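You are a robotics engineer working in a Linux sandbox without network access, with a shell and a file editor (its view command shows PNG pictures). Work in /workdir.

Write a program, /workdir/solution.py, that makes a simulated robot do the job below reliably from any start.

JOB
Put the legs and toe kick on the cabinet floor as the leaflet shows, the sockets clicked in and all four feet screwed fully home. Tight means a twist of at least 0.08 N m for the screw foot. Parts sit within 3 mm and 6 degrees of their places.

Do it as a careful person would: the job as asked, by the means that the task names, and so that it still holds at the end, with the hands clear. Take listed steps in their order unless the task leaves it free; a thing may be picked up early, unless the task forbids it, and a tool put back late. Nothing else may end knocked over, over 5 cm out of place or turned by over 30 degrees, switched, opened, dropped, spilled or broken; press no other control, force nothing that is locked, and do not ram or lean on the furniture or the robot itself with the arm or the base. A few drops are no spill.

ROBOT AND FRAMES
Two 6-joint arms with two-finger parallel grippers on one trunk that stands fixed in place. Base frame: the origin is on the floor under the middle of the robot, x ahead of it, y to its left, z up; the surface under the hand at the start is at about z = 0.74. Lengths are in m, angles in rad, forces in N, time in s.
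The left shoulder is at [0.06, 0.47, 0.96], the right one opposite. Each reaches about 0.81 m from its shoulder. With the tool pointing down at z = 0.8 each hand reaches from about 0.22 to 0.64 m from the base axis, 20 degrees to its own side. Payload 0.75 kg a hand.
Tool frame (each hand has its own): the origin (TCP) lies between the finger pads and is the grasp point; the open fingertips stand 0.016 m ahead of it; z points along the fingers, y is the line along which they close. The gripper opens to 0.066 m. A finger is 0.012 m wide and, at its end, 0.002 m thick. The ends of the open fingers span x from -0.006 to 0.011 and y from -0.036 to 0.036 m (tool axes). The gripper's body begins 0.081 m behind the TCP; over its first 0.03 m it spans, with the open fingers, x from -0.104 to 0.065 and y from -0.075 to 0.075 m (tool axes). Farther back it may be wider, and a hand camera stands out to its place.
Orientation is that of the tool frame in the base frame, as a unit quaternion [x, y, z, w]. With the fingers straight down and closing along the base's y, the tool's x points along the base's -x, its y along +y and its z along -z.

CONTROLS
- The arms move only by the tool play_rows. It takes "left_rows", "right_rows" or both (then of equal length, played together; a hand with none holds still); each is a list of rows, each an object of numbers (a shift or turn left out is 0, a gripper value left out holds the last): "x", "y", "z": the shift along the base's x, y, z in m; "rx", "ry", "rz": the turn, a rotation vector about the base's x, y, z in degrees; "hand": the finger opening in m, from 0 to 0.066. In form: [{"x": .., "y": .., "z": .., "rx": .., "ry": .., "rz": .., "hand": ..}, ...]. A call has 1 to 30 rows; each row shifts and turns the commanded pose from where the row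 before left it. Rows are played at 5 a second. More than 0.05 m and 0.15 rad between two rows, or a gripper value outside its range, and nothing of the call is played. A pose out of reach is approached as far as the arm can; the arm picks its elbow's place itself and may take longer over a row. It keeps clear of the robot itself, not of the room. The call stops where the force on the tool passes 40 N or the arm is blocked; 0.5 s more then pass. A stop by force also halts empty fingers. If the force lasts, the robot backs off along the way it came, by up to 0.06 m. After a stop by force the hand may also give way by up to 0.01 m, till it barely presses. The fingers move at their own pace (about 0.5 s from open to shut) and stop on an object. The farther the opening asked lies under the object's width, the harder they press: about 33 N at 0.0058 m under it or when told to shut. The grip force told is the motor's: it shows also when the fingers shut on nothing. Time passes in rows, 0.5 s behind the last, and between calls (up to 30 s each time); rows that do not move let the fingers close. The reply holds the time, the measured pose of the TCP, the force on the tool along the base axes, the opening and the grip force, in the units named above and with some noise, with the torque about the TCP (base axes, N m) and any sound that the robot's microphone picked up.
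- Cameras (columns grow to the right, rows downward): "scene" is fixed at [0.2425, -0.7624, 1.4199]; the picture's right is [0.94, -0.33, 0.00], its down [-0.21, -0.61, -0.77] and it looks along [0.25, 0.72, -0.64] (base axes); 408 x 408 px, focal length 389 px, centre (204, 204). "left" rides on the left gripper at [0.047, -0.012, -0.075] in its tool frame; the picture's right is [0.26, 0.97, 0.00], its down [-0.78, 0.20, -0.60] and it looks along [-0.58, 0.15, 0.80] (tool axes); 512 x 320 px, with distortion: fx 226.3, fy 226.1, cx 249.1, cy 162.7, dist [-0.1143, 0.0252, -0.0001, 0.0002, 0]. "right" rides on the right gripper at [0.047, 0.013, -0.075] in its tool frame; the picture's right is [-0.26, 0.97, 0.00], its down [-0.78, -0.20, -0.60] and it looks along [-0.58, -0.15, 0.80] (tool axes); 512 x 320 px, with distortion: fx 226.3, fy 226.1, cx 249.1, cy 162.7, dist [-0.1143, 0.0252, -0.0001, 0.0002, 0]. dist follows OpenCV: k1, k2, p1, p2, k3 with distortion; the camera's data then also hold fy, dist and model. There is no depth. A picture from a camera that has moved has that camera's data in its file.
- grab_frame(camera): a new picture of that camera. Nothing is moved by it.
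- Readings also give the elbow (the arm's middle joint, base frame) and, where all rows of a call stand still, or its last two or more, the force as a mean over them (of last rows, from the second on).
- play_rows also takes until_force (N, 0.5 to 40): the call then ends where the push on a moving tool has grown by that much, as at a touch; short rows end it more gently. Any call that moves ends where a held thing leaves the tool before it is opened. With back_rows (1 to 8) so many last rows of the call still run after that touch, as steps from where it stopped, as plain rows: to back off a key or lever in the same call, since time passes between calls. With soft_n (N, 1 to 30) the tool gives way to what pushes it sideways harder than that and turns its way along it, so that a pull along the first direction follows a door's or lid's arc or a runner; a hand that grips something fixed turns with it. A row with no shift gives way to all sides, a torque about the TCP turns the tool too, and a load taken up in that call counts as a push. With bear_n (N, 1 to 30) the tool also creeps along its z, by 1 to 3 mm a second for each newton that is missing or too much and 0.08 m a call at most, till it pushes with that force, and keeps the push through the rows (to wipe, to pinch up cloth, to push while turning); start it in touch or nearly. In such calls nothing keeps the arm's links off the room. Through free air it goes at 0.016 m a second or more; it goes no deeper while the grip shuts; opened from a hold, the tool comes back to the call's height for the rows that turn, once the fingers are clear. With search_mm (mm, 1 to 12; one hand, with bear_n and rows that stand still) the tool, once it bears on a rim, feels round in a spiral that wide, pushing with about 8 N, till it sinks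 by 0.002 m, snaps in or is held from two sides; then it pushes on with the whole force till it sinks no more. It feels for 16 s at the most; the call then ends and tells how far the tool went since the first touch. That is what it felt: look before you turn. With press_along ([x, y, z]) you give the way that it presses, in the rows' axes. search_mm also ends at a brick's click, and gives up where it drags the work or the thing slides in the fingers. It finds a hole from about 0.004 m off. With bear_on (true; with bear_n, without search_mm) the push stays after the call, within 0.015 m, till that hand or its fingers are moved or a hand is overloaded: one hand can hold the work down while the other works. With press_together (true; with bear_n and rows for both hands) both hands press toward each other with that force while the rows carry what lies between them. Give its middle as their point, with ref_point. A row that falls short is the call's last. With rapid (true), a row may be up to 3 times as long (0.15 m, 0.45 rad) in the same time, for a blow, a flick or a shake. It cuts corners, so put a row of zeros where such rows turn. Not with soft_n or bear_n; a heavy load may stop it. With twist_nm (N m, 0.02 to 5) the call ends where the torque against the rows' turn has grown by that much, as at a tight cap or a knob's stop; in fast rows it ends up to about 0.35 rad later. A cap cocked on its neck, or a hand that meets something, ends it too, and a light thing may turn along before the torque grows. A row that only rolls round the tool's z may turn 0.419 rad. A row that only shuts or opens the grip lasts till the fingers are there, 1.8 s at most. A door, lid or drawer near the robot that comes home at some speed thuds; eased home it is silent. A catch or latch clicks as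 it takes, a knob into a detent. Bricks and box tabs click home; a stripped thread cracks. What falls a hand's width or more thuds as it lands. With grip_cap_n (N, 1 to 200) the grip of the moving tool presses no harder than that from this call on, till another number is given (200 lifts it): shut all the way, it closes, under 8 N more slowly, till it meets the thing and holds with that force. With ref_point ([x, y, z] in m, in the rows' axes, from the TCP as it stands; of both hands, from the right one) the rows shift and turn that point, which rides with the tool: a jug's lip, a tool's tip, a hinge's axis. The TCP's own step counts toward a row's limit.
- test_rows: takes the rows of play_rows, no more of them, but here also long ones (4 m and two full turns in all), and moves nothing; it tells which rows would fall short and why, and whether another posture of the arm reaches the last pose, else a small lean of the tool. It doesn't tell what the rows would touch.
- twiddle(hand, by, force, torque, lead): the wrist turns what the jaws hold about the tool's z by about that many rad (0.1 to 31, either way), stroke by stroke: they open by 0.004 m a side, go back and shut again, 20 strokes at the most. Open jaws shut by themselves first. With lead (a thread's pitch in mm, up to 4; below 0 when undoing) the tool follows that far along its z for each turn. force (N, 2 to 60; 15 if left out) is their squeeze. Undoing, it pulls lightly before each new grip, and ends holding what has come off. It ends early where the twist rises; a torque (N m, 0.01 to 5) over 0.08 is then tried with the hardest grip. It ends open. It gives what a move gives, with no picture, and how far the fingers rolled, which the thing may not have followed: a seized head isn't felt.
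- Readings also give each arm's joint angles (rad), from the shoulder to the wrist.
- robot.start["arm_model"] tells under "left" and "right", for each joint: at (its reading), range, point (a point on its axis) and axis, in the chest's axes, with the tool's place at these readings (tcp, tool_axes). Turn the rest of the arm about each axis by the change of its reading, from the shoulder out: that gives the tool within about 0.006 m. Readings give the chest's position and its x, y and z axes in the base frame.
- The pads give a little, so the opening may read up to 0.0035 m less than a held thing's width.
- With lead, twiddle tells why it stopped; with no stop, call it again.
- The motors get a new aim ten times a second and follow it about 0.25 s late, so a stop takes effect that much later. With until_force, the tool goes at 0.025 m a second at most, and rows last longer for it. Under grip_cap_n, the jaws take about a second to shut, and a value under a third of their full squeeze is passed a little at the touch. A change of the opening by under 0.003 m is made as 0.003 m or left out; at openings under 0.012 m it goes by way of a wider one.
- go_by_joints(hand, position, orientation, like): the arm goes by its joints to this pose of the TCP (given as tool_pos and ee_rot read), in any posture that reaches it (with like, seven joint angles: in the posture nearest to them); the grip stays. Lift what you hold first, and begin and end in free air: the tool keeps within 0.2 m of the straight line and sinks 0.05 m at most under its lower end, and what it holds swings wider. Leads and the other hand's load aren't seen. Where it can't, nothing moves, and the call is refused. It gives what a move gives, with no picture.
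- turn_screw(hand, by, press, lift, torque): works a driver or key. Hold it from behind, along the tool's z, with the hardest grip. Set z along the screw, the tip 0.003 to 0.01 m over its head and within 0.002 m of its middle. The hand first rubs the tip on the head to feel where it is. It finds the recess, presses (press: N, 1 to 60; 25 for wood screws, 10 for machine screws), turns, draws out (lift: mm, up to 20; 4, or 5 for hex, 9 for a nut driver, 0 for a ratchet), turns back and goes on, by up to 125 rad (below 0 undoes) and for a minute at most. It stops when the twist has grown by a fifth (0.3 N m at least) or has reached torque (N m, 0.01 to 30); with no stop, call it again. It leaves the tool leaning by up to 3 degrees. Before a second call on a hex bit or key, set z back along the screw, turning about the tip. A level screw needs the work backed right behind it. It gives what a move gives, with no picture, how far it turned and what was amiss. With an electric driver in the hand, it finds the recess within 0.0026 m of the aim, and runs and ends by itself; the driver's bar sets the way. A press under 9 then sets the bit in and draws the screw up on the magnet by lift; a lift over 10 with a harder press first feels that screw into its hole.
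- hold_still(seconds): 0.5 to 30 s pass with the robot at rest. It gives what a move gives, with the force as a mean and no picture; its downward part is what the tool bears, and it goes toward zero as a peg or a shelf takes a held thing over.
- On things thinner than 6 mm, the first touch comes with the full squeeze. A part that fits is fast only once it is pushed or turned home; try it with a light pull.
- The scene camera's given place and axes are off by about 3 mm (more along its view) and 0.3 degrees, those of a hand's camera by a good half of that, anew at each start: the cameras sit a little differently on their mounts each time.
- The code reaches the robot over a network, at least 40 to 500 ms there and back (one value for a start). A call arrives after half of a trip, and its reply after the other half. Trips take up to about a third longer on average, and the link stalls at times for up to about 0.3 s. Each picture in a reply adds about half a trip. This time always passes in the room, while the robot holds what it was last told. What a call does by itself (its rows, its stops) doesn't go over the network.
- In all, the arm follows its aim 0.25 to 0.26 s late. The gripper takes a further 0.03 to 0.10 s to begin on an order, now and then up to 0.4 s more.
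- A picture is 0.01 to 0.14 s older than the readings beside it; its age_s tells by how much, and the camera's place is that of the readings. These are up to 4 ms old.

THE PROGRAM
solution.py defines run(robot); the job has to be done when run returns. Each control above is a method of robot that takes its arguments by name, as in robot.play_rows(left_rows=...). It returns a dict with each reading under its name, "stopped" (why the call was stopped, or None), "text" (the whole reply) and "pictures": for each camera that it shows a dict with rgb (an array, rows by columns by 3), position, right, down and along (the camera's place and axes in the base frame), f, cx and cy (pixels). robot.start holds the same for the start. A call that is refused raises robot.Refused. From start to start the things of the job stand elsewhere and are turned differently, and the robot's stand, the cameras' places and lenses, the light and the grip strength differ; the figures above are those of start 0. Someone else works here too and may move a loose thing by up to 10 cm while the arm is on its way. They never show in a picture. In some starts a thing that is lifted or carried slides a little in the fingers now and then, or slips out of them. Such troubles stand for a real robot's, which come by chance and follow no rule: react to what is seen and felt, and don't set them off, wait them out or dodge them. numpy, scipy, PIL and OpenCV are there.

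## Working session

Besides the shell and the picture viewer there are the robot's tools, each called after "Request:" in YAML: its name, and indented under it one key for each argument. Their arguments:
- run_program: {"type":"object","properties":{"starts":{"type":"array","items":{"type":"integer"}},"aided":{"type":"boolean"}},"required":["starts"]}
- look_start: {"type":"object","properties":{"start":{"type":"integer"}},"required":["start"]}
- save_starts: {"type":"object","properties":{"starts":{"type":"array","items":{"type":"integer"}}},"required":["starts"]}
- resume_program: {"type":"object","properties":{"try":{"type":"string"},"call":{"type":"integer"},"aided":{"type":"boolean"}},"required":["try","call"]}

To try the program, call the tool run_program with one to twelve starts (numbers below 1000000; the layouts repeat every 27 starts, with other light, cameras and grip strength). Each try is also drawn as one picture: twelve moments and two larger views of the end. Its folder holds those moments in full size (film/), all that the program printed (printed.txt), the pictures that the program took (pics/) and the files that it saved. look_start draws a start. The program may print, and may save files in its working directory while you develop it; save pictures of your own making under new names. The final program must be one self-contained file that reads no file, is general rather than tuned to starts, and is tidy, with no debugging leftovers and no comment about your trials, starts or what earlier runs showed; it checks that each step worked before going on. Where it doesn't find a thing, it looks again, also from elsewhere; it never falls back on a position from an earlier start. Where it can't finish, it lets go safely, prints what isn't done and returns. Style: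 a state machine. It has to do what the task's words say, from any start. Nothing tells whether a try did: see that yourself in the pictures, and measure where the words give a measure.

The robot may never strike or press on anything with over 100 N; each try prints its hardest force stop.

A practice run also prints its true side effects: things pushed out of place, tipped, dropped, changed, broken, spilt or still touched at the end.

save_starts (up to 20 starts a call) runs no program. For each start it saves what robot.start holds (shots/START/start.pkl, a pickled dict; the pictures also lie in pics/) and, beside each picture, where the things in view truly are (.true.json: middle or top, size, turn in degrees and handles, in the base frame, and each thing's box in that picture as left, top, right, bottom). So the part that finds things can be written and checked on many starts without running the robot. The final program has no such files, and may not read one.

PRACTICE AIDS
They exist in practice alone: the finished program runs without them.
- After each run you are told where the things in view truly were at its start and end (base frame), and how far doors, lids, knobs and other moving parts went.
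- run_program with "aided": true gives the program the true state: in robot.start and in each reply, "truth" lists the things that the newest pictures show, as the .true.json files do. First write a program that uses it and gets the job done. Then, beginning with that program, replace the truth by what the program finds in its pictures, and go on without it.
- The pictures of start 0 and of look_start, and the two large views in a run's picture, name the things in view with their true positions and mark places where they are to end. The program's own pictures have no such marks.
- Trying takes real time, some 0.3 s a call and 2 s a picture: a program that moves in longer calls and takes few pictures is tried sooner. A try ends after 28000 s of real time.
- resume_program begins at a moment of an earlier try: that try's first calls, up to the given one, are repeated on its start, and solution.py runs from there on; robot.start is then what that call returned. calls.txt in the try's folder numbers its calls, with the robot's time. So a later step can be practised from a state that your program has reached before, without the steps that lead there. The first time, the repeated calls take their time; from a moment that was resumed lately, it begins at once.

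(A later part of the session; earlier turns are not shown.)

```bash
cd /workdir; cat src/40_arm.py src/50_vision.py
```

```text
# ---------------------------------------------------------------- arms

UPPER_ARM, ELBOW_SET = np.hypot(0.05955, 0.3), np.arctan2(0.05955, 0.3)
FOREARM, WRIST_TO_TCP = 0.3, 0.1997
JOINT_LOW = np.array([-2.9, -1.2, 0.42, -2.9, -1.7, -2.95])
JOINT_HIGH = np.array([2.9, 1.24, 2.9, 2.9, 2.1, 2.95])
SHOULDER_MOST, WRIST_LEAST = 1.21, 0.11
# The straighter the elbow, the larger is the force that the joints' friction reads as.
ELBOW_LEAST, ELBOW_STRETCHED, ELBOW_ON_THE_WAY = 0.58, 0.8, 0.84
STIFFNESS = np.array([32, 200, 170, 7.8, 28, 7.8])
RELUCTANCE = np.array([0.05, 0.1, 0.04, 0.03, 0.03, 0.01])
QUIVER = 0.001 * UP    # a row that shifts this little makes the arm take up small turns in full
OPEN = 0.066
# How far the true arm may differ from its readings: joint zeros, bending under its own weight,
# link lengths, lean and place of the shoulder, place and aim of the camera.
ERROR_SPREAD = np.repeat([0.02, 0.05, 0.02, 0.01, 0.003, 0.006, 0.006, 0.002, 0.005], [3, 3, 2, 2, 2, 2, 3, 3, 3])


def weight_on(q):
    """Measures of the gravity torque on the second to fifth joint."""
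    upper, fore = q[1] + ELBOW_SET, q[1] + q[2]
    hand = np.cos(q[4]) * np.sin(fore) + np.sin(q[4]) * np.cos(q[3]) * np.cos(fore)
    elbow = 1.27 * FOREARM * np.sin(fore) + 0.054 * hand
    return np.array([2.05 * UPPER_ARM * np.sin(upper) + elbow, elbow,
                     -np.sin(q[3]) * np.sin(q[4]) * np.sin(fore),
                     np.cos(q[4]) * np.cos(q[3]) * np.sin(fore) + np.sin(q[4]) * np.cos(fore)])


def sag(q):
    """How far the joints hang beyond their aim."""
    return np.array([0, 0.005 + 0.026 * weight_on(q)[0], 0.006, 0, 0, 0])


def stiction(q):
    """How far the aim must lead a joint before it moves."""
    return np.array([0.003, 0.008 + 0.014 * weight_on(q)[0], 0.006, 0.003, 0.003, 0.004])


class Chain:
    """Kinematics of one arm, from its joint readings to its tool, with a set of errors."""

    def __init__(self, side, errors=0 * ERROR_SPREAD):
        self.errors = errors
        self.shoulder = Pose(errors[14:17] + [0.06, 0.47 * side, 0.96], matrix_of([*errors[12:14], 0]))
        self.upper, self.fore = UPPER_ARM + errors[10], FOREARM + errors[11]

    def bend(self, q):
        return self.errors[:6] + np.r_[0, self.errors[6:10] * (weight_on(q) - [0.6, 0.35, 0, 0]), 0]

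    def pose(self, q):
        q = q + self.bend(q)
        upper, fore = (rot_z(q[0]) @ rot_y(q[1] + angle) for angle in (ELBOW_SET, q[2]))
        hand = fore @ rot_z(q[3]) @ rot_y(q[4]) @ rot_z(q[5])
        return self.shoulder @ Pose((self.upper * upper + self.fore * fore + WRIST_TO_TCP * hand)[:, 2], hand)

    def wrist(self, q):
        return self.pose(q) @ [0, 0, -WRIST_TO_TCP]

    def solve(self, pose):
        """Joint readings for a tool pose, elbow up; a stretched arm if it is too far."""
        pose = self.shoulder.inverse @ pose
        wrist = pose @ [0, 0, -WRIST_TO_TCP]
        cosine = (wrist @ wrist - self.upper ** 2 - self.fore ** 2) / (2 * self.upper * self.fore)
        elbow = np.arccos(np.clip(cosine, -1, 1))
        upper = (np.arctan2(length(wrist[:2]), wrist[2])
                 - np.arctan2(self.fore * np.sin(elbow), self.upper + self.fore * np.cos(elbow)))
        swing = np.arctan2(wrist[1], wrist[0])
        hand = (rot_z(swing) @ rot_y(upper + elbow)).T @ pose.R
        q = np.array([swing, upper - ELBOW_SET, elbow + ELBOW_SET, np.arctan2(hand[1, 2], hand[0, 2]),
                      np.arccos(np.clip(hand[2, 2], -1, 1)), np.arctan2(hand[2, 1], -hand[2, 0])])
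        return q - self.bend(q - self.bend(q))

    def joints(self, pose, elbow=0.0):
        """As solve, but None where the arm cannot take that pose with its elbow bent so far."""
        q = self.solve(pose)
        return q if np.all((q > JOINT_LOW) & (q < JOINT_HIGH)) and q[2] > elbow else None

    def slopes(self, q, tip=Pose([0, 0, 0])):
        """How a frame on the tool shifts and turns with each joint."""
        here = self.pose(q) @ tip
        return np.array([here.way_to(self.pose(q + 1e-4 * d) @ tip) / 1e-4 for d in np.eye(6)]).T


def camera_pose(picture):
    axes = np.array([picture["right"], picture["down"], picture["along"]], float).T
    return Pose(picture["position"], Rotation.from_matrix(axes).as_matrix())


class Arm:
    """One arm: its readings, and moves that allow for the sag and friction of its joints."""

    def __init__(self, robot, name):
        self.robot, self.name = robot, name
        self.side = 1 if name == "left" else -1
        self.ideal = self.chain = Chain(self.side)
        self.heard, self.mat = "", None
        self.carried = None  # a Thing whose pose is in the tool frame
        self.note(robot.start)
        self.mount = self.ideal.pose(self.q).inverse @ camera_pose(robot.start["pictures"][name])
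        self.aim, self.lead = self.q - sag(self.q), np.zeros(6)
        self.adrift = True   # the commanded pose is not known exactly, as after a stop

    def note(self, reply):
        self.q = self.ideal.solve(Pose(reply[self.name + "_tool_pos"],
                                       Rotation.from_quat(reply[self.name + "_ee_rot"]).as_matrix()))
        self.opening = reply[self.name + "_opening"]
        self.force = np.array(reply.get(self.name + "_mean force", reply[self.name + "_contact_force"]))
        self.heard += " ".join(line for line in reply["text"].split("\n") if "heard" in line)

    @property
    def pose(self):
        return self.chain.pose(self.q)

    @property
    def body(self):
        """Points on the hand and its load, in the tool frame."""
        if not self.carried:
            return hand_shape(OPEN).skin
        return np.vstack([hand_shape(round(self.opening, 3)).skin, self.carried.skin])

    def camera_on(self, chain):
        """The camera's pose in the tool frame."""
        return self.mount.nudged(chain.errors[17:])

    def stance(self, place, tilt=0.0):
        """Tool pose at a place, fingers down but tilted away from the shoulder."""
        away = place - self.chain.shoulder.p
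        return Pose(place, rot_z(np.arctan2(away[1], away[0])) @ rot_y(-tilt) @ DOWN)

    def viewpoint(self, target, height, tilt, spin, lean=0):
        """A tool pose at a height from which the camera sees a spot of the table past the fingers.

        The angles are in degrees and mirrored for the right arm; the tilt grows until the arm reaches.
        """
        target = np.array([*target[:2], TABLE])
        for angle in np.radians(np.arange(tilt, 70, 5)):
            R = self.stance(target, angle).R @ rot_x(np.radians(lean * self.side)) @ rot_z(np.radians(-spin * self.side))
            eye, sight = R @ self.mount.p, R @ self.mount.R @ [0, -0.3, 1]
            pose = Pose(target - eye - sight * (TABLE - height - eye[2]) / sight[2], R)
            if self.chain.joints(pose, ELBOW_ON_THE_WAY) is not None:
                return pose
        return None

    def engage(self):
        """Command a known pose, which all later rows count from."""
        self.aim, self.lead, self.adrift = self.q - sag(self.q), np.zeros(6), False
        pose = self.ideal.pose(self.aim)
        self.note(self.robot.go_by_joints(hand=self.name, position=pose.p.tolist(),
                                          orientation=Rotation.from_matrix(pose.R).as_quat().tolist()))

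    def play(self, aims, hand=None, rest=0, **options):
        """Command these joint aims one after another; returns why that was stopped, if it was."""
        steps, last = [], self.aim
        for aim in aims:
            way = self.ideal.pose(last).way_to(self.ideal.pose(aim))
            turn = 0.13 if abs(aim - last)[:5].any() else 0.3
            count = 1 + int(max(length(way[:3]) / 0.04, length(way[3:]) / turn, abs(aim - last).max() / turn))
            steps += list(np.linspace(last, aim, count + 1)[1:])
            last = aim
        if rest:
            steps += [self.ideal.solve(self.ideal.pose(last).shifted(QUIVER))] + [last] * rest
        for first in range(0, len(steps), 30):
            rows = []
            for aim in steps[first:first + 30]:
                way = self.ideal.pose(self.aim).way_to(self.ideal.pose(aim))
                rows.append(dict(zip(("x", "y", "z", "rx", "ry", "rz"), np.r_[way[:3], np.degrees(way[3:])].tolist())))
                self.lead = np.clip(self.lead + aim + sag(aim) - self.aim - sag(self.aim), -stiction(aim), stiction(aim))
                self.aim = aim
            if hand is not None:
                rows[0]["hand"] = float(hand)
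            reply = self.robot.play_rows(**{self.name + "_rows": rows}, **options)
            self.note(reply)
            if reply["stopped"]:
                self.aim, self.lead, self.adrift = self.q.copy(), np.zeros(6), True
            if self.carried and self.opening < self.carried.shape.grip_width - 0.006:
                lost, self.carried = self.carried, None
                raise Trouble(f"the {lost.shape.name} slipped out of the {self.name} hand")
            if reply["stopped"]:
                return reply["stopped"]
        return None

    def stairs(self, path):
        """The path as (joints, heading), with shoulder and elbow taking turns where the arm is stretched.

        There their friction reads as a force that stops the arm, unless both bear the same way:
        up (heading -1) or down (1). Small changes of the elbow, which hardly shift the tool, are left out.
        """
        def with_arm(q, shoulder, elbow):
            moved = np.r_[q[0], shoulder, elbow, q[3:]]
            return self.chain.solve(self.chain.pose(q).shifted(self.chain.wrist(moved) - self.chain.wrist(q)))

        steps = [(self.q, 0)]
        for q in path:
            last = steps[-1][0]
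            if min(last[2], q[2]) > ELBOW_STRETCHED - 0.02:
                steps.append((q, 0))
                continue
            if abs(q - last)[2] < 0.03:
                q = with_arm(q, q[1] + (q - last)[2] / 2, last[2])
            marks = np.linspace(last, q, 2 + int(abs(q - last)[2] / 0.08))
            for before, after in zip(marks, marks[1:]):
                corner = with_arm(after, *np.minimum(before, after)[1:3])
                for heading, start, end in ((-1, before, corner), (1, corner, after)):
                    if (way := abs(end - start)[1:3].max()) > 0.0015:
                        steps += [steps[-1]] + [(start, heading)] * 2 if steps[-1][1] != heading else []
                        steps += [(step, heading) for step in np.linspace(start, end, 2 + int(way / 0.025))[1:]]
            steps.append((q, steps[-1][1]))
        return steps[1:]

    def follow(self, path, **options):
        """Bring the joints themselves along a path, by aims that lead them."""
        aims, last, aim, lead = [], self.q, self.aim, self.lead
        for q, heading in self.stairs(path):
            moves = abs(q - last) > 0.0015
            needed = np.where(moves, np.sign(q - last) * stiction(q), lead)
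            if heading:
                needed[1:3] = heading * np.where(moves, stiction(q), np.maximum(heading * lead, 0.6 * stiction(q)))[1:3]
            aim = aim + (q - last) * moves + 0.85 * (needed - lead) - (sag(q) - sag(last))
            aims.append(aim)
            last, lead = np.where(moves, q, last), needed
        stopped = self.play(aims, **options)
        if not stopped:
            self.lead = lead
        return stopped

    def line(self, start, goal, step=0.02):
        """Joint path for a straight way of the tool, or None if part of it is out of reach."""
        way = start.way_to(goal)
        count = 1 + int(max(length(way[:3]) / step, length(way[3:]) / 0.12))
        path = [self.chain.joints(start.nudged(way * (i + 1) / count)) for i in range(count)]
        return None if any(q is None for q in path) else path

    def move(self, goal, step=0.02, **options):
        path = self.line(self.pose, goal, step)
        if path is None:
            raise Trouble(f"the {self.name} arm does not reach a pose")
        return self.follow(path, **options)

    def settle(self, goal, tip=(0, 0, 0), within=0.0012, tries=4):
        """Correct until a tip on the tool is where the goal puts it; returns the miss.

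        The joints do not take small steps well, so a slight lean is accepted to spare them.
        """
        tip = Pose(tip)
        weights = np.array([1, 1, 0.4] + [0.04 + 0.4 * length(tip.p[:2])] * 3)
        for left in range(tries, -1, -1):
            miss = weights * (self.pose @ tip).way_to(goal @ tip)
            if length(miss) < within or not left:
                return length(miss)
            slopes = weights[:, None] * self.chain.slopes(self.q, tip)
            step = np.linalg.solve(slopes.T @ slopes + np.diag(RELUCTANCE ** 2), slopes.T @ miss)
            self.follow([self.q + step], rest=1)

    def lower(self, goal, tip, stride=0.005):
        """Steer a tip straight down, step by step, until it is held up; returns the height that is left."""
        def height():
            return (self.pose @ tip - goal @ tip)[2]

        while (before := height()) > 0.0015:
            step = min(stride, before + 0.001)
            R = self.pose.nudged(0.3 * self.pose.way_to(goal)).R
            if self.move(Pose(goal @ tip + (before - step) * UP - R @ tip, R), step=0.003, rest=1):
                break
            if before - height() < 0.25 * step:
                break
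        return height()

    def set_fingers(self, opening):
        self.play([], hand=opening, rest=3)

    def press(self, force):
        """Press straight down with about this force, from where the tool is; 0 eases off."""
        give = -self.chain.slopes(self.q)[2] / STIFFNESS
        lead = np.sign(give * force) * stiction(self.q) * (abs(give) > 2e-4)
        return self.play([self.q - sag(self.q) + give * force + lead], rest=2)

    def roll(self, angle):
        """Turn the last joint alone to this reading."""
        return self.play([np.r_[self.aim[:5], angle]])

    def turn_pressing(self, force, rolls, twist):
        """Keep up a push along the fingers while the last joint goes through these readings, or until it meets a twist."""
        return self.press(0.7 * force) or self.play([self.aim] * 3 + [np.r_[self.aim[:5], roll] for roll in rolls],
                                                    bear_n=force, twist_nm=twist)


# ---------------------------------------------------------------- seeing

MAT_SPOTS = lattice(np.arange(0.27, 0.75, 0.012), np.arange(-0.56, 0.56, 0.012), [TABLE])
CELL = 0.004
PLAN_XS, PLAN_YS = np.arange(0.1, 0.8, CELL), np.arange(-0.62, 0.62, CELL)
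FREE_TWISTS = np.eye(6)
LEVEL_TWISTS = FREE_TWISTS[[0, 1, 5]]
# Pixels within which edges are sought, round by round; a wide search may catch on a neighbour's edge.
WIDE_AND_NARROW = ((12, 8, 5, 3, 2, 2), (4, 3, 2, 2, 2))


def ramp(value, low, high):
    return np.clip((value - low) / (high - low), 0, 1)


def sample(image, pixels):
    """Values of an image between its pixels; NaN outside of it."""
    where = np.clip(pixels, -9, 9999).astype(np.float32).reshape(-1, 1, 2)
    parts = [cv2.remap(image, where[i:i + 30000], None, cv2.INTER_LINEAR, borderValue=(np.nan,) * 4)
             for i in range(0, len(where), 30000)]
    return np.concatenate(parts or [np.zeros(0)]).reshape(pixels.shape[:-1] + image.shape[2:])


class View:
    """A hand camera's picture, its colours taken relative to those of the table's mat."""

    def __init__(self, arm, picture):
        self.arm = arm
        self.q = arm.ideal.solve(camera_pose(picture) @ arm.mount.inverse)
        self.focal = np.array([picture["f"], picture["fy"]])
        self.centre = np.array([picture["cx"], picture["cy"]]) - 0.5
        self.distortion = picture["dist"][:2]
        self.colour = cv2.GaussianBlur(picture["rgb"].astype(np.float32), (0, 0), 0.7)
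        self.update()
        self.fingers = np.zeros(self.colour.shape[:2], np.uint8)
        for piece in fingers(arm.opening):
            self.paint(self.fingers, self.tool @ piece.skin)
        self.colour /= self.mat_colour()

    def update(self):
        self.tool = self.arm.chain.pose(self.q)
        self.pose = self.tool @ self.arm.camera_on(self.arm.chain)

    def mat_colour(self):
        """The mat is the least red of the bright things on the table; its hue is steady for a camera."""
        spots = sample(self.hiding(self.colour), self.pixels(MAT_SPOTS)) + 0.01
        spots = spots[~np.isnan(spots[:, 0])]
        if self.arm.mat is None:
            spots = spots[spots[:, 1] > 0.35 * np.percentile(spots[:, 1], 85)]
            redness = spots[:, 0] / spots[:, 1]
            self.arm.mat = np.median(spots[redness < np.percentile(redness, 8) + 0.05], 0)
        spots = spots / self.arm.mat
        spots = spots[(abs(spots / spots[:, 1:2] - 1).max(1) < 0.04) & (spots[:, 1] > 0.6)]
        return self.arm.mat * (np.median(spots, 0) if len(spots) > 15 else 1)

    def bent(self, flat):
        square = (flat ** 2).sum(-1, keepdims=True)
        return flat * (1 + self.distortion[0] * square + self.distortion[1] * square ** 2) * self.focal + self.centre

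    def flat(self, points):
        local = self.pose.inverse @ points
        return local[..., :2] / np.maximum(local[..., 2:], 1e-3)

    def pixels(self, points):
        return self.bent(self.flat(points))

    def paint(self, mask, points):
        """Fill in the convex hull of some points."""
        points = points[(points - self.pose.p) @ self.pose.R[:, 2] > 0.004]
        if len(points) > 2:
            hull = cv2.convexHull(self.flat(points).astype(np.float32))[:, 0]
            rim = np.linspace(hull, np.roll(hull, -1, 0), 12, axis=1).reshape(-1, 2)
            cv2.fillPoly(mask, [np.clip(self.bent(rim), -5000, 5000).round().astype(np.int32)], 1)

    def cover(self, thing):
        """Count a thing in the hand as one of the fingers."""
        for piece in thing.shape.pieces:
            self.paint(self.fingers, thing.pose @ piece.skin)

    def hiding(self, image, things=()):
        """The image with NaN where the fingers or these things are."""
        mask = self.fingers.copy()
        for thing in things:
            for piece in thing.shape.pieces:
                self.paint(mask, thing.pose @ piece.skin)
        image = image.astype(np.float32)
        image[cv2.dilate(mask, np.ones((7, 7), np.uint8)) > 0] = np.nan
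        return image


def find_edges(view, image, points, normals, reach):
    """Search across predicted edge points for the steepest outward fall of an image.

    Returns the offsets in pixels, how sure each one is (0 to 1, NaN if hidden) and pixels per metre.
    """
    pixels = view.pixels(points)
    direction = (view.pixels(points + 1e-4 * normals) - pixels) / 1e-4
    offsets = np.arange(-reach - 1, reach + 1.1, 0.5)
    profile = sample(image, pixels[:, None] + offsets[:, None] * unit(direction)[:, None])
    fall, offsets = profile[:, :-2] - profile[:, 2:], offsets[1:-1]
    if fall.ndim == 3:
        fall = length(fall)
    hidden = np.isnan(fall[:, len(offsets) // 2])
    peaks = (fall[:, 1:-1] >= fall[:, :-2]) & (fall[:, 1:-1] > fall[:, 2:])
    merit = np.where(peaks, fall[:, 1:-1], 0) * np.exp(-0.5 * (offsets[1:-1] / reach) ** 2)
    rows, best = np.arange(len(points)), merit.argmax(1)
    before, peak, after = (np.nan_to_num(fall[rows, best + i]) for i in range(3))
    found = offsets[best + 1] + np.clip(0.25 * (before - after) / np.minimum(before - 2 * peak + after, -1e-9), -1, 1)
    sure = ramp(peak, 0.015, 0.06) * peaks[rows, best]
    return found, np.where(hidden, np.nan, sure), np.maximum(length(direction), 1)


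class Fit:
    """Moves a thing along some twists until its outlines lie on the edges in (shape, view, image) sights.

    pose is the result, information its inverse covariance from the pictures alone, count the
    number of outline points that were found and share their part of all that were in sight.
    """

    def __init__(self, sights, pose, twists, spread, reaches):
        self.pose, moved, prior = pose, np.zeros(len(twists)), np.diag(1 / np.square(spread))
        for reach in reaches:
            slopes, offsets, sure = self.measure(sights, reach)
            slopes, weights, step = slopes @ twists.T, sure, 0 * moved
            for width in max(reach / 4, 0.4) * np.array([3, 2, 1, 1]):
                weights = sure / (width ** 2 + (offsets - slopes @ step) ** 2)
                self.information = slopes.T @ (slopes * weights[:, None])
                step = np.linalg.solve(self.information + prior, slopes.T @ (weights * offsets) - prior @ moved)
            self.pose, moved = self.pose.nudged(step @ twists), moved + step
        self.count = sure[abs(offsets - slopes @ step) < 1].sum()
        self.share = self.count / max(len(sure), 1)

    def measure(self, sights, reach):
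        found = []
        for shape, view, image in sights:
            points, normals = shape.outline(self.pose.inverse @ view.pose.p)
            points, normals = self.pose @ points, normals @ self.pose.R.T
            blur = max(shape.ribs * view.focal[0] / length(self.pose @ (shape.height * UP) - view.pose.p), 1)
            offsets, sure, scale = find_edges(view, image, points, normals, round(reach * blur ** 0.7))
            slopes = np.c_[normals, np.cross(points - self.pose.p, normals)] * scale[:, None]
            found.append(np.c_[slopes / blur, offsets / blur, sure][~np.isnan(sure)])
        found = np.vstack(found)
        return found[:, :6], found[:, 6], found[:, 7]


def best_fit(fits):
    return max(fits, key=lambda fit: fit.count)


def mean_seen(values, least=1):
    """Mean over the first axis of the values that are not NaN; NaN if there are too few."""
    seen = (~np.isnan(values)).sum(0)
    return np.where(seen >= least, np.nansum(values, 0) / np.maximum(seen, 1), np.nan)


def woodiness(colour):
    return ramp(colour[..., 0], 1.5, 1.8) * ramp(colour[..., 0] / (colour[..., 2] + 0.01), 1.15, 1.3)


def matness(colour):
    green = colour[..., 1:2] + 0.01
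    return ramp(-abs(colour / green - 1).max(-1), -0.1, -0.05) * ramp(green[..., 0], 0.4, 0.55)


def spot_table(views):
    """A box for the table, whose edges are those of its mat."""
    xs, ys = np.arange(0.15, 0.6, 0.003), np.arange(-0.7, 0.7, 0.003)
    spots = lattice(xs, ys, [TABLE])
    mat = mean_seen(np.array([sample(v.hiding(matness(v.colour)), v.pixels(spots)) for v in views])).reshape(len(xs), -1)
    rows = mean_seen(mat.T[abs(ys) < 0.5]) > 0.3
    columns = mean_seen(mat[rows]) > 0.6
    if not columns.any():
        raise Trouble("the table is not seen")
    return Box([xs[rows].min(), ys[columns].min(), 0], [1, ys[columns].max(), 2])


def from_above(views, images, z):
    """A plan of what these images show at a height over the table, on average."""
    spots = lattice(PLAN_XS, PLAN_YS, [TABLE + z])
    plan = mean_seen(np.array([sample(image, view.pixels(spots)) for view, image in zip(views, images)]))
    return plan.reshape(len(PLAN_XS), -1)


def best_match(layers):
    """The pose on the table where (plan, pattern) layers match best; a pattern weighs points near that pose."""
    steps, best = np.arange(-54, 55) * CELL, (-np.inf, None)
    for yaw in np.radians(np.arange(0, 360, 3)):
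        local = lattice(steps, steps, [0]) @ rot_z(yaw)
        score = sum(cv2.filter2D(np.nan_to_num(plan), -1, pattern(local).reshape(len(steps), -1).astype(np.float32),
                                 borderType=cv2.BORDER_CONSTANT) for plan, pattern in layers)
        if score.max() > best[0]:
            row, column = np.unravel_index(score.argmax(), score.shape)
            best = (score.max(), upright(PLAN_XS[row], PLAN_YS[column], yaw=yaw))
    return best[1]


def spot_floor(views):
    """Rough pose of the floor, by matching its shape to the wood that is seen."""
    def pattern(local):
        beyond, in_hole = (abs(local) - FLOOR_HALF)[:, :2].max(1), length(local[:, None] - HOLES).min(1) < HOLE_RADIUS
        return np.select([in_hole, beyond < -0.02, beyond < 0, beyond < 0.02], [-1, 0.3, 1, -1])

    wood = from_above(views, [view.hiding(woodiness(view.colour)) for view in views], FLOOR_THICKNESS)
    return best_match([(2 * wood - 1, pattern)])


def floor_sights(views, floor, built, others):
    """The floor is seen together with the sockets and legs that are built on it."""
    black = [thing for thing in built if thing.shape in (SOCKET, LEG)]
    shape = FloorShape([piece.shifted(floor.inverse @ thing.pose.p)
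                        for thing in black for piece in thing.shape.pieces[-2:]])
    others = [thing for thing in [*built, *others] if thing not in black]
    return [(shape, view, view.hiding(np.minimum(view.colour[..., 0], 3), others)) for view in views]


def fit_floor(view, guess, built=(), others=(), spread=(0.01, 0.01, 0.01, 0.03, 0.03, 0.03)):
    """The floor's pose as it appears to one camera, which also takes up that arm's errors."""
    sights = floor_sights([view], guess, built, others)
    return best_fit(Fit(sights, guess, FREE_TWISTS, spread, reaches) for reaches in WIDE_AND_NARROW)


def calibrate(arms, sightings, floor):
    """Give the arms the errors that best explain (view, floor fit) pairs; returns the floor's pose."""
    jitter = np.diag(np.repeat([0.0003, 0.0012], 3) ** 2)
    records = [(view, view.pose.inverse @ fit.pose,
                np.linalg.cholesky(np.linalg.inv(4 * np.linalg.inv(fit.information) + jitter)).T) for view, fit in sightings]

    def unpack(values):
        errors = values[3:].reshape(len(arms), -1) * ERROR_SPREAD
        return floor.nudged(0.01 * values[:3] @ LEVEL_TWISTS), {a: Chain(a.side, e) for a, e in zip(arms, errors)}

    def misfit(values):
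        pose, chains = unpack(values)
        misses = [weight @ pose.way_to(chains[v.arm].pose(v.q) @ v.arm.camera_on(chains[v.arm]) @ seen)
                  for v, seen, weight in records]
        return np.r_[values[3:], np.concatenate([miss / (1 + miss @ miss / 50) ** 0.25 for miss in misses])]

    start = np.concatenate([np.zeros(3)] + [arm.chain.errors / ERROR_SPREAD for arm in arms])
    floor, chains = unpack(least_squares(misfit, start, ftol=1e-4, max_nfev=8).x)
    for arm in arms:
        arm.chain = chains[arm]
    return floor
```

```bash
cd /workdir; cat src/55_finders.py; sed -n 1,200p src/60_plan.py
```

```text
def likeness(shape, colour):
    """How much each pixel looks like that shape's material, from 0 to 1."""
    green = colour[..., 1] + 0.01
    red, blue = colour[..., 0] / green, colour[..., 2] / green
    if shape is KICK:
        return ramp(red, 1.16, 1.24) * ramp(-blue, -0.95, -0.89) * ramp(-green, -1.5, -1.3)
    if shape is FOOT:
        grey = ramp(0.25 * red + 0.75 * blue, 1.02, 1.055) * ramp(-red, -1.3, -1.2)
        return grey * ramp(green, 0.42, 0.52) * ramp(-green, -1.75, -1.5)
    return ramp(-green, -0.68, -0.52)


def contrast(shape, colour):
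    """An image that falls where the shape's outline is crossed outward."""
    if shape is BOARD:
        return colour * [1, 1, 1.5]
    if shape is RINGS:
        return colour @ [-2.16, 0, 3]
    if shape is FOOT:
        return 4 * (colour @ [-0.25, -0.45, 1]) / np.sqrt(np.maximum(colour[..., 1], 0.3))
    return -colour.mean(-1)


def sights_of(shape, views, others=()):
    return [(shape, view, view.hiding(contrast(shape, view.colour), others)) for view in views]


def part_scores(shape, views, others, spots):
    """For each spot, how well the pictures show the part standing there."""
    inside = np.vstack([piece.middle + circle(8) * (piece.radius - 0.003) + z * UP for piece in shape.pieces
                        if piece.radius > 0.015 for z in np.array([-1, 1]) * (piece.half - 0.002)])
    widest = max(shape.pieces, key=lambda piece: piece.radius)
    levels = widest.middle + np.linspace(-0.8, 0.8, 3)[:, None] * widest.half * UP
    images = [view.hiding(likeness(shape, view.colour), others) for view in views]
    middle = mean_seen(np.array([sample(image, view.pixels(spots + widest.middle)) for view, image in zip(views, images)]))
    likely, scores, weights = spots[middle > 0.4], [], []
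    for view, image in zip(views, images):
        aside = unit(np.cross(UP, likely - view.pose.p))[:, None] * (widest.radius + 0.005)
        outside = np.concatenate([levels + aside, levels - aside], 1)
        within, beyond = (sample(image, view.pixels(likely[:, None] + probes)).T for probes in (inside, outside))
        scores.append(mean_seen(within, len(inside) * 0.6) ** 2 - 0.7 * mean_seen(beyond, 2))
        weights.append(1 / length(likely - view.pose.p) ** 2)
    result = np.zeros(len(spots))
    weights = np.where(np.isnan(scores), 0, weights)
    result[middle > 0.4] = np.nansum(weights * scores, 0) / (weights.sum(0) + 1)
    return result


def fit_part(shape, guess, views, others=(), spread=(0.005, 0.005, 0.001), reaches=(5, 3, 2)):
    return Fit(sights_of(shape, views, others), guess, FREE_TWISTS[:3], spread, reaches)


def spot_parts(shape, views, others, spots, count, least=0.45):
    """Up to count parts of one kind that stand at any of these spots."""
    scores, found = part_scores(shape, views, others, spots), []
    while len(found) < count and scores.max() > least:
        best = spots[scores.argmax()]
        fit = fit_part(shape, Pose(best), views, others)
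        if fit.share > 0.38:
            found.append(Thing(shape, fit.pose))
        scores[length(spots - best) < 0.035] = 0
    return found


def kick_sights(views, others=()):
    return sights_of(BOARD, views, others) + sights_of(RINGS, views, others)


def fit_kick(guesses, views, others=()):
    """The toe kick as it rests on the table; only a fallen one may be at any lean."""
    sights, twists = kick_sights(views, others), LEVEL_TWISTS if stands(guesses[0]) else FREE_TWISTS
    return best_fit(Fit(sights, guess, twists, twists @ np.repeat([0.01, 0.05], 3), reaches)
                    for guess, reaches in product(guesses, WIDE_AND_NARROW))


def fit_raised_kick(guesses, views):
    """The toe kick over the floor, in the hand or on the legs."""
    sights, spread = kick_sights(views), (0.004, 0.004, 0.004, 0.03, 0.03, 0.02)
    return best_fit(Fit(sights, guess, FREE_TWISTS, spread, (8, 5, 3, 2, 2)) for guess in guesses)


def ring_rise(mouth, views):
    """How far above its place a white ring of the toe kick is seen on its black leg; NaN if it is not there."""
    rises, depth, scores, weights = np.arange(-0.006, KICK_RISE, 0.0005), RING_HIGH - RING_LOW, [], []
    for view in views:
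        image, toward = view.hiding(ramp(view.colour[..., 2], 0.5, 1.6)), unit((view.pose.p - mouth) * [1, 1, 0])
        facing = np.array([rot_z(angle) @ toward for angle in np.linspace(-0.8, 0.8, 9)])[:, None]
        under, low, top, above = (sample(image, view.pixels(mouth + radius * facing + (z + rises[:, None]) * UP))
                                  for radius, z in ((0.0215, -0.003), (0.0215, 0.003), (0.0195, depth), (0.016, depth + 0.003)))
        scores.append(np.nan_to_num(mean_seen(np.maximum(low - under, 0) + np.maximum(top - above, 0), 5)) / 2)
        weights.append(scores[-1].max() ** 2 / length(view.pose.p - mouth) ** 2 + 1e-9)
    score = np.average(scores, 0, weights)
    return np.average(rises, weights=np.maximum(score - 0.8 * score.max(), 0)) if score.max() > 0.1 else np.nan


def spot_hung_kick(seat, views):
    """The pose of the toe kick if it is on the legs, all the way down or not."""
    first, second = (ring_rise(mouth, views) for mouth in seat @ RING_MOUTHS)
    if np.isnan(first + second):
        return None
    slant = (first - second) / length(RING_MOUTHS[1] - RING_MOUTHS[0])
    fit = fit_raised_kick([seat @ Pose((first + second) / 2 * UP, rot_y(slant))], views)
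    return fit.pose if fit.share > 0.5 else None


def kick_miss(seat, pose):
    """How far the toe kick is seen from its seat; its lean counts too, and its height is the least sure."""
    middle = RING_MOUTHS.mean(0)
    return max(length((pose @ middle - seat @ middle) * [1, 1, 0.5]), 0.04 * pose.lean)


def spot_board(views, images, roll):
    """Rough pose of a long brown board that rests on the table, rolled by this angle from upright."""
    def strip(y, weight, surround, local):
        beyond = (abs(local - [0, y, 0]) - BOARD.pieces[0].half)[:, :2].max(1)
        return np.select([beyond < 0, beyond < 0.016], [weight, surround]) / (beyond < 0).sum()

    rest, layers = Pose(0.006 * abs(np.sin(roll)) * UP, rot_x(roll)), []
    for height, *weights in ((0.02, 1, 0), (0.076, 1, -0.2), (0.1, -0.5, 0)):
        _, y, z = rest @ (height * UP)
        layers.append((from_above(views, images, z) ** 2, partial(strip, y, *weights)))
    return best_match(layers) @ rest


def spot_kick(views, others=()):
    """The pose of the toe kick: standing, leaning on its rings or on its face, or somewhere between.

    The board looks the same four ways round; the rings tell which of them it is.
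    """
    images, best = [view.hiding(likeness(KICK, view.colour), others) for view in views], (0.85, None)
    rings, middle = sights_of(RINGS, views, others), BOARD.pieces[0].middle
    for roll in np.radians([0, -41, 90, -65, 20]):
        board = spot_board(views, images, roll)
        for R in (np.eye(3), rot_x(np.pi), rot_y(np.pi), rot_z(np.pi)):
            guess = board @ Pose(middle - R @ middle, R)
            if guess.lean > 2:
                continue
            if roll:   # a fallen one may also lie with an edge on something
                guess = fit_kick([guess, over(guess, 0.012)], views, others).pose
            fit = fit_kick([guess], views, others)
            if fit.share > 0.55 and fit.count > 150:
                score = fit.share + Fit(rings, fit.pose, FREE_TWISTS[:3], [0.002] * 3, (5, 3, 2)).share
                best = max(best, (score, fit.pose), key=lambda option: option[0])
        if best[0] > 1.2:
            break
    return best[1]


def fit_carried(view, carried):
    """Where a part sits between the pads, in the tool frame; it may have slid or turned there."""
    x, y, z = view.tool.R.T
    sights = sights_of(carried.shape, [view])
    axis, best = carried.pose.R[:, 2], None
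    centred = Pose(carried.pose.p * [1, 0, 1], matrix_of(np.cross(axis, axis * [1, 0, 1])) @ carried.pose.R)
    for slide, turn in product((0, 0.006, 0.012, -0.006), (0, 0.15, -0.15, 0.3, -0.3)):
        guess = view.tool @ Pose([0, 0, slide], rot_y(turn)) @ centred
        twists = np.array([[*axis, 0, 0, 0] for axis in (x, y, z)]
                          + [[*np.cross(axis, guess.p - view.tool.p), *axis] for axis in (x, y)])
        fit = Fit(sights, guess, twists, (0.002, 0.001, 0.002, 0.01, 0.03), (10, 6, 4, 2, 2))
        if best is None or fit.share > best.share + 0.05:
            best = fit
        if best.share > 0.75:
            break
    return view.tool.inverse @ best.pose if best.share > 0.35 else None


# ---------------------------------------------------------------- planning

HOVER = 0.055          # how high the hand stands over a grasp to look at it
EASY_REACH = 0.555     # from the shoulder, for work with the fingers straight down
LEAST_GAP = 0.006
OVER_PARTS = TABLE + 0.125   # an empty hand at this height clears any standing part, known or not
KICK_OPENING = 0.036
STRAINED = 10.0        # the effort of a stretched arm, which is a last resort
TURNS = np.radians(np.arange(0, 360, 15))


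class Scene:
    """What is known to be where."""

    def __init__(self):
        self.table = self.rack = self.floor = self.kick = None
        self.loose = []
        self.placed = set()       # (part, hole) that are in their place
        self.turned = [0.0] * 4   # how far each foot has been screwed
        self.tight = set()        # holes whose foot is tight
        self.kick_hung = self.kick_down = False   # it is on the legs; it was seen to be all the way down

    def seat(self, part, hole):
        """Where a part sits over a hole, in the floor's frame."""
        sunk = THREAD_LENGTH * min(self.turned[hole] / THREAD_TURN, 1) if part is FOOT else 0
        return Pose(HOLES[hole] + (SEAT_HEIGHT[part] - sunk) * UP)

    def mounted(self, part, hole):
        return Thing(part, self.floor.pose @ self.seat(part, hole))

    def built(self, but_hole=None):
        """All that is on the floor already."""
        parts = [self.mounted(part, hole) for part, hole in product(PARTS, range(4))
                 if (part, hole) in self.placed and hole != but_hole]
        return parts + [Thing(KICK, self.floor.pose @ KICK_SEAT)] * self.kick_hung

    def movable(self, but=None):
        return [thing for thing in self.loose + [self.kick] if thing is not None and thing is not but]

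    def things(self, but=None, but_hole=None):
        return [self.floor] + self.built(but_hole) + self.movable(but)

    def within_table(self, points):
        """How far points are from the table's edges."""
        return -self.table.distance(points)

    def supports(self, spots):
        """Where things can stand: those spots that lie over the floor or the table, at the height of these."""
        on_floor = (abs(self.floor.pose.inverse @ spots) < FLOOR_HALF)[:, :2].all(1)
        return np.c_[spots[:, :2], TABLE + FLOOR_THICKNESS * on_floor][on_floor | (self.within_table(spots) > 0)]

    def open_holes(self, part):
        return [hole for hole in range(4) if (part, hole) not in self.placed]


def gap(points, things):
    """The least distance from these points to the table and the things."""
    points = points.reshape(-1, 3)
    least, points = points[:, 2].min() - TABLE, points[points[:, 2] < TABLE + 0.17]
    for thing in things:
        near = points[length(points[:, :2] - thing.pose.p[:2]) < thing.shape.radius + 0.04]
        least = min(least, thing.distance(near).min(initial=0.04))
    return least


def backed(tool, distance):
    return tool @ Pose([0, 0, -distance])


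def over(tool, height=HOVER):
    return tool.shifted(height * UP)


def lookout(tool):
    """Where the hand stands back from a grasp, so that its camera sees the spot past the fingers."""
    excess = max(np.pi - tool.lean - np.radians(50), 0)
    return backed(Pose(tool.p, matrix_of(excess * unit(np.cross(UP, tool.R[:, 2]))) @ tool.R), HOVER + 0.06 * excess)


def reach_to(arm, points):
    return length((points - arm.chain.shoulder.p)[..., :2])


def effort(arm, tool, opening, things):
    """How awkward it is to come to a tool pose from above; inf if impossible."""
    q = arm.chain.joints(tool, ELBOW_LEAST)
    if q is None or q[1] > SHOULDER_MOST or q[4] < WRIST_LEAST:
        return np.inf
    poses = [tool, over(tool, HOVER / 2), over(tool, 0.07), lookout(tool)]
    if any(arm.chain.joints(pose) is None for pose in poses[2:]):
        return np.inf
    room = gap(np.array([pose @ hand_shape(opening).skin for pose in poses]), things)
    if room < LEAST_GAP:
        return np.inf
    strain = 5 * max(0.95 - q[2], 0) + STRAINED * (q[2] < ELBOW_STRETCHED)
    return strain + 0.3 * abs(q[3]) + 0.1 * abs(q[5]) + 100 * max(0.018 - room, 0)


def part_grasp(part, tilt=0.0, short=0.0):
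    """A tool pose in the part's frame, the fingers tilted from its axis about their closing line.

    Stopping short, to take the part's top with the very tips, gains a little reach.
    """
    grasp = Pose(part.grip_height * UP, rot_y(-tilt) @ DOWN)
    return backed(Pose((part.height - 0.008) * UP, grasp.R), short) if short else grasp


def best_turn(arm, place, grasp, things, facing=None):
    """(effort, tool pose) for the best turn of a grasp about a round part's axis.

    facing is the side on which the camera is best placed.
    """
    away, options = place.p - arm.chain.shoulder.p, []
    for turn in TURNS + np.arctan2(away[1], away[0]) - (place @ grasp).yaw:
        tool = place @ Pose([0, 0, 0], rot_z(turn)) @ grasp
        cost = effort(arm, tool, OPEN, things)
        options.append((cost + (0 if facing is None else 1 - facing @ tool.R[:, 0]), tool))
    return min(options, key=lambda option: option[0])


def part_picks(arms, thing, things):
    """Ways to take a standing part, as (arm, tool pose), the steepest first."""
    strained = []
    for short, tilt in product((0, 0.01, 0.013, 0.016), np.radians([0, 15, 25, 35, 45, 51, 55, 59, 62, 65])):
        for arm in sorted(arms, key=lambda arm: reach_to(arm, thing.pose.p)):
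            cost, tool = best_turn(arm, thing.pose, part_grasp(thing.shape, tilt, short), things)
            if cost < STRAINED and short < 0.012:
                yield arm, tool
            elif cost < np.inf:
                strained.append((cost % STRAINED + 200 * short, arm, tool))
    yield from (option[1:] for option in sorted(strained, key=lambda option: option[0]))


def resting_places(scene, things):
    """Spots on the table or the floor where a small part can stand with room around it."""
    spots = lattice(np.arange(0.24, 0.59, 0.01), np.arange(-0.51, 0.52, 0.01), [TABLE])
    spots = spots[scene.within_table(spots) > 0.045]
    local = scene.floor.pose.inverse @ spots
    beyond = (abs(local) - FLOOR_HALF)[:, :2].max(1)
    on_floor = (beyond < -0.025) & (length(local[:, None] - HOLES).min(1) > 0.042)
    spots[on_floor, 2] += FLOOR_THICKNESS
    spots = spots[on_floor | (beyond > 0.045)]
    for thing in things + [scene.rack]:
        if thing is not scene.floor:
            spots = spots[np.min([thing.distance(spots + z * UP) for z in (0.002, 0.03)], 0) > 0.045]
    return spots


def plan_rest(scene, arm, thing, grasp, taker, toward, keep_out=()):
    """Where an arm should stand a part so that the taker can grasp it from straight above."""
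    things = scene.things(but=thing)
    spots = resting_places(scene, things + list(keep_out))
    spots = spots[(reach_to(taker, spots) < EASY_REACH) & (reach_to(arm, spots) < EASY_REACH + 0.2 * np.sin(
        np.arccos(abs(grasp.R[2, 2]))))]
    strain = sum(4 * abs(reach_to(a, spots) - 0.5) for a in {arm, taker})
    for spot in spots[np.argsort(length(spots - toward) + strain)][:80:2]:
        cost, tool = best_turn(arm, Pose(spot), grasp, things)
        if cost < 1.5 and best_turn(taker, Pose(spot), part_grasp(thing.shape), things)[0] < 1.5:
            return tool
    return None


def plan_move(scene, arms, thing, taker=None, toward=None, keep_out=()):
    """(arm, tool pose to pick, tool pose to set down) that bring a part within the taker's easy reach."""
    for arm, pick in islice(part_picks(arms, thing, scene.things(but=thing)), 4):
        rest = plan_rest(scene, arm, thing, thing.pose.inverse @ pick, taker or arm,
                         thing.pose.p if toward is None else toward, keep_out)
        if rest is not None:
            return arm, pick, rest
    return None


def in_the_way(scene, arms, thing):
    """The loose things that keep the hands from a part, and the room that a hand needs there."""
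    for arm, tool in part_picks(arms, thing, [scene.floor] + scene.built()):
        hands = [Thing(hand_shape(OPEN), pose) for pose in (tool, over(tool), lookout(tool))]
        points = np.array([hand.skin for hand in hands])
        room = Thing(Shape("room", [Box(points.min((0, 1)), points.max((0, 1)))]), Pose([0, 0, 0]))
        return [other for other in scene.movable(but=thing) if gap(points, [other]) < LEAST_GAP], [room]
    return [], []


def worst_reach(arms, floor):
    return np.min([reach_to(arm, floor @ HOLES) for arm in arms], 0).max()


def floor_way(start, goal):
    """Poses of the floor on its way to a goal: first slid, then turned."""
    way = start.way_to(goal)
    slides = np.linspace(0, 1, 2 + int(length(way[:3]) / 0.01))[1:]
    turns = np.linspace(0, 1, 2 + int(length(way[3:]) / 0.05))[1:]
    return [start.nudged(way * np.repeat([a, b], 3)) for a, b in [(a, 0) for a in slides] + [(1, b) for b in turns]]


def plan_floor(scene, arms):
    """(way, things that block it) to a pose of the floor where all of its holes are in easy reach."""
    start, options = scene.floor.pose, []
    for x, y, lean, yaw in product(np.arange(0.35, 0.42, 0.005), np.arange(-0.08, 0.081, 0.01),
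                                   np.radians([-10, -5, 0, 5, 10]), (-np.pi / 2, np.pi / 2)):
        goal = upright(x, y, yaw=yaw + lean)
```

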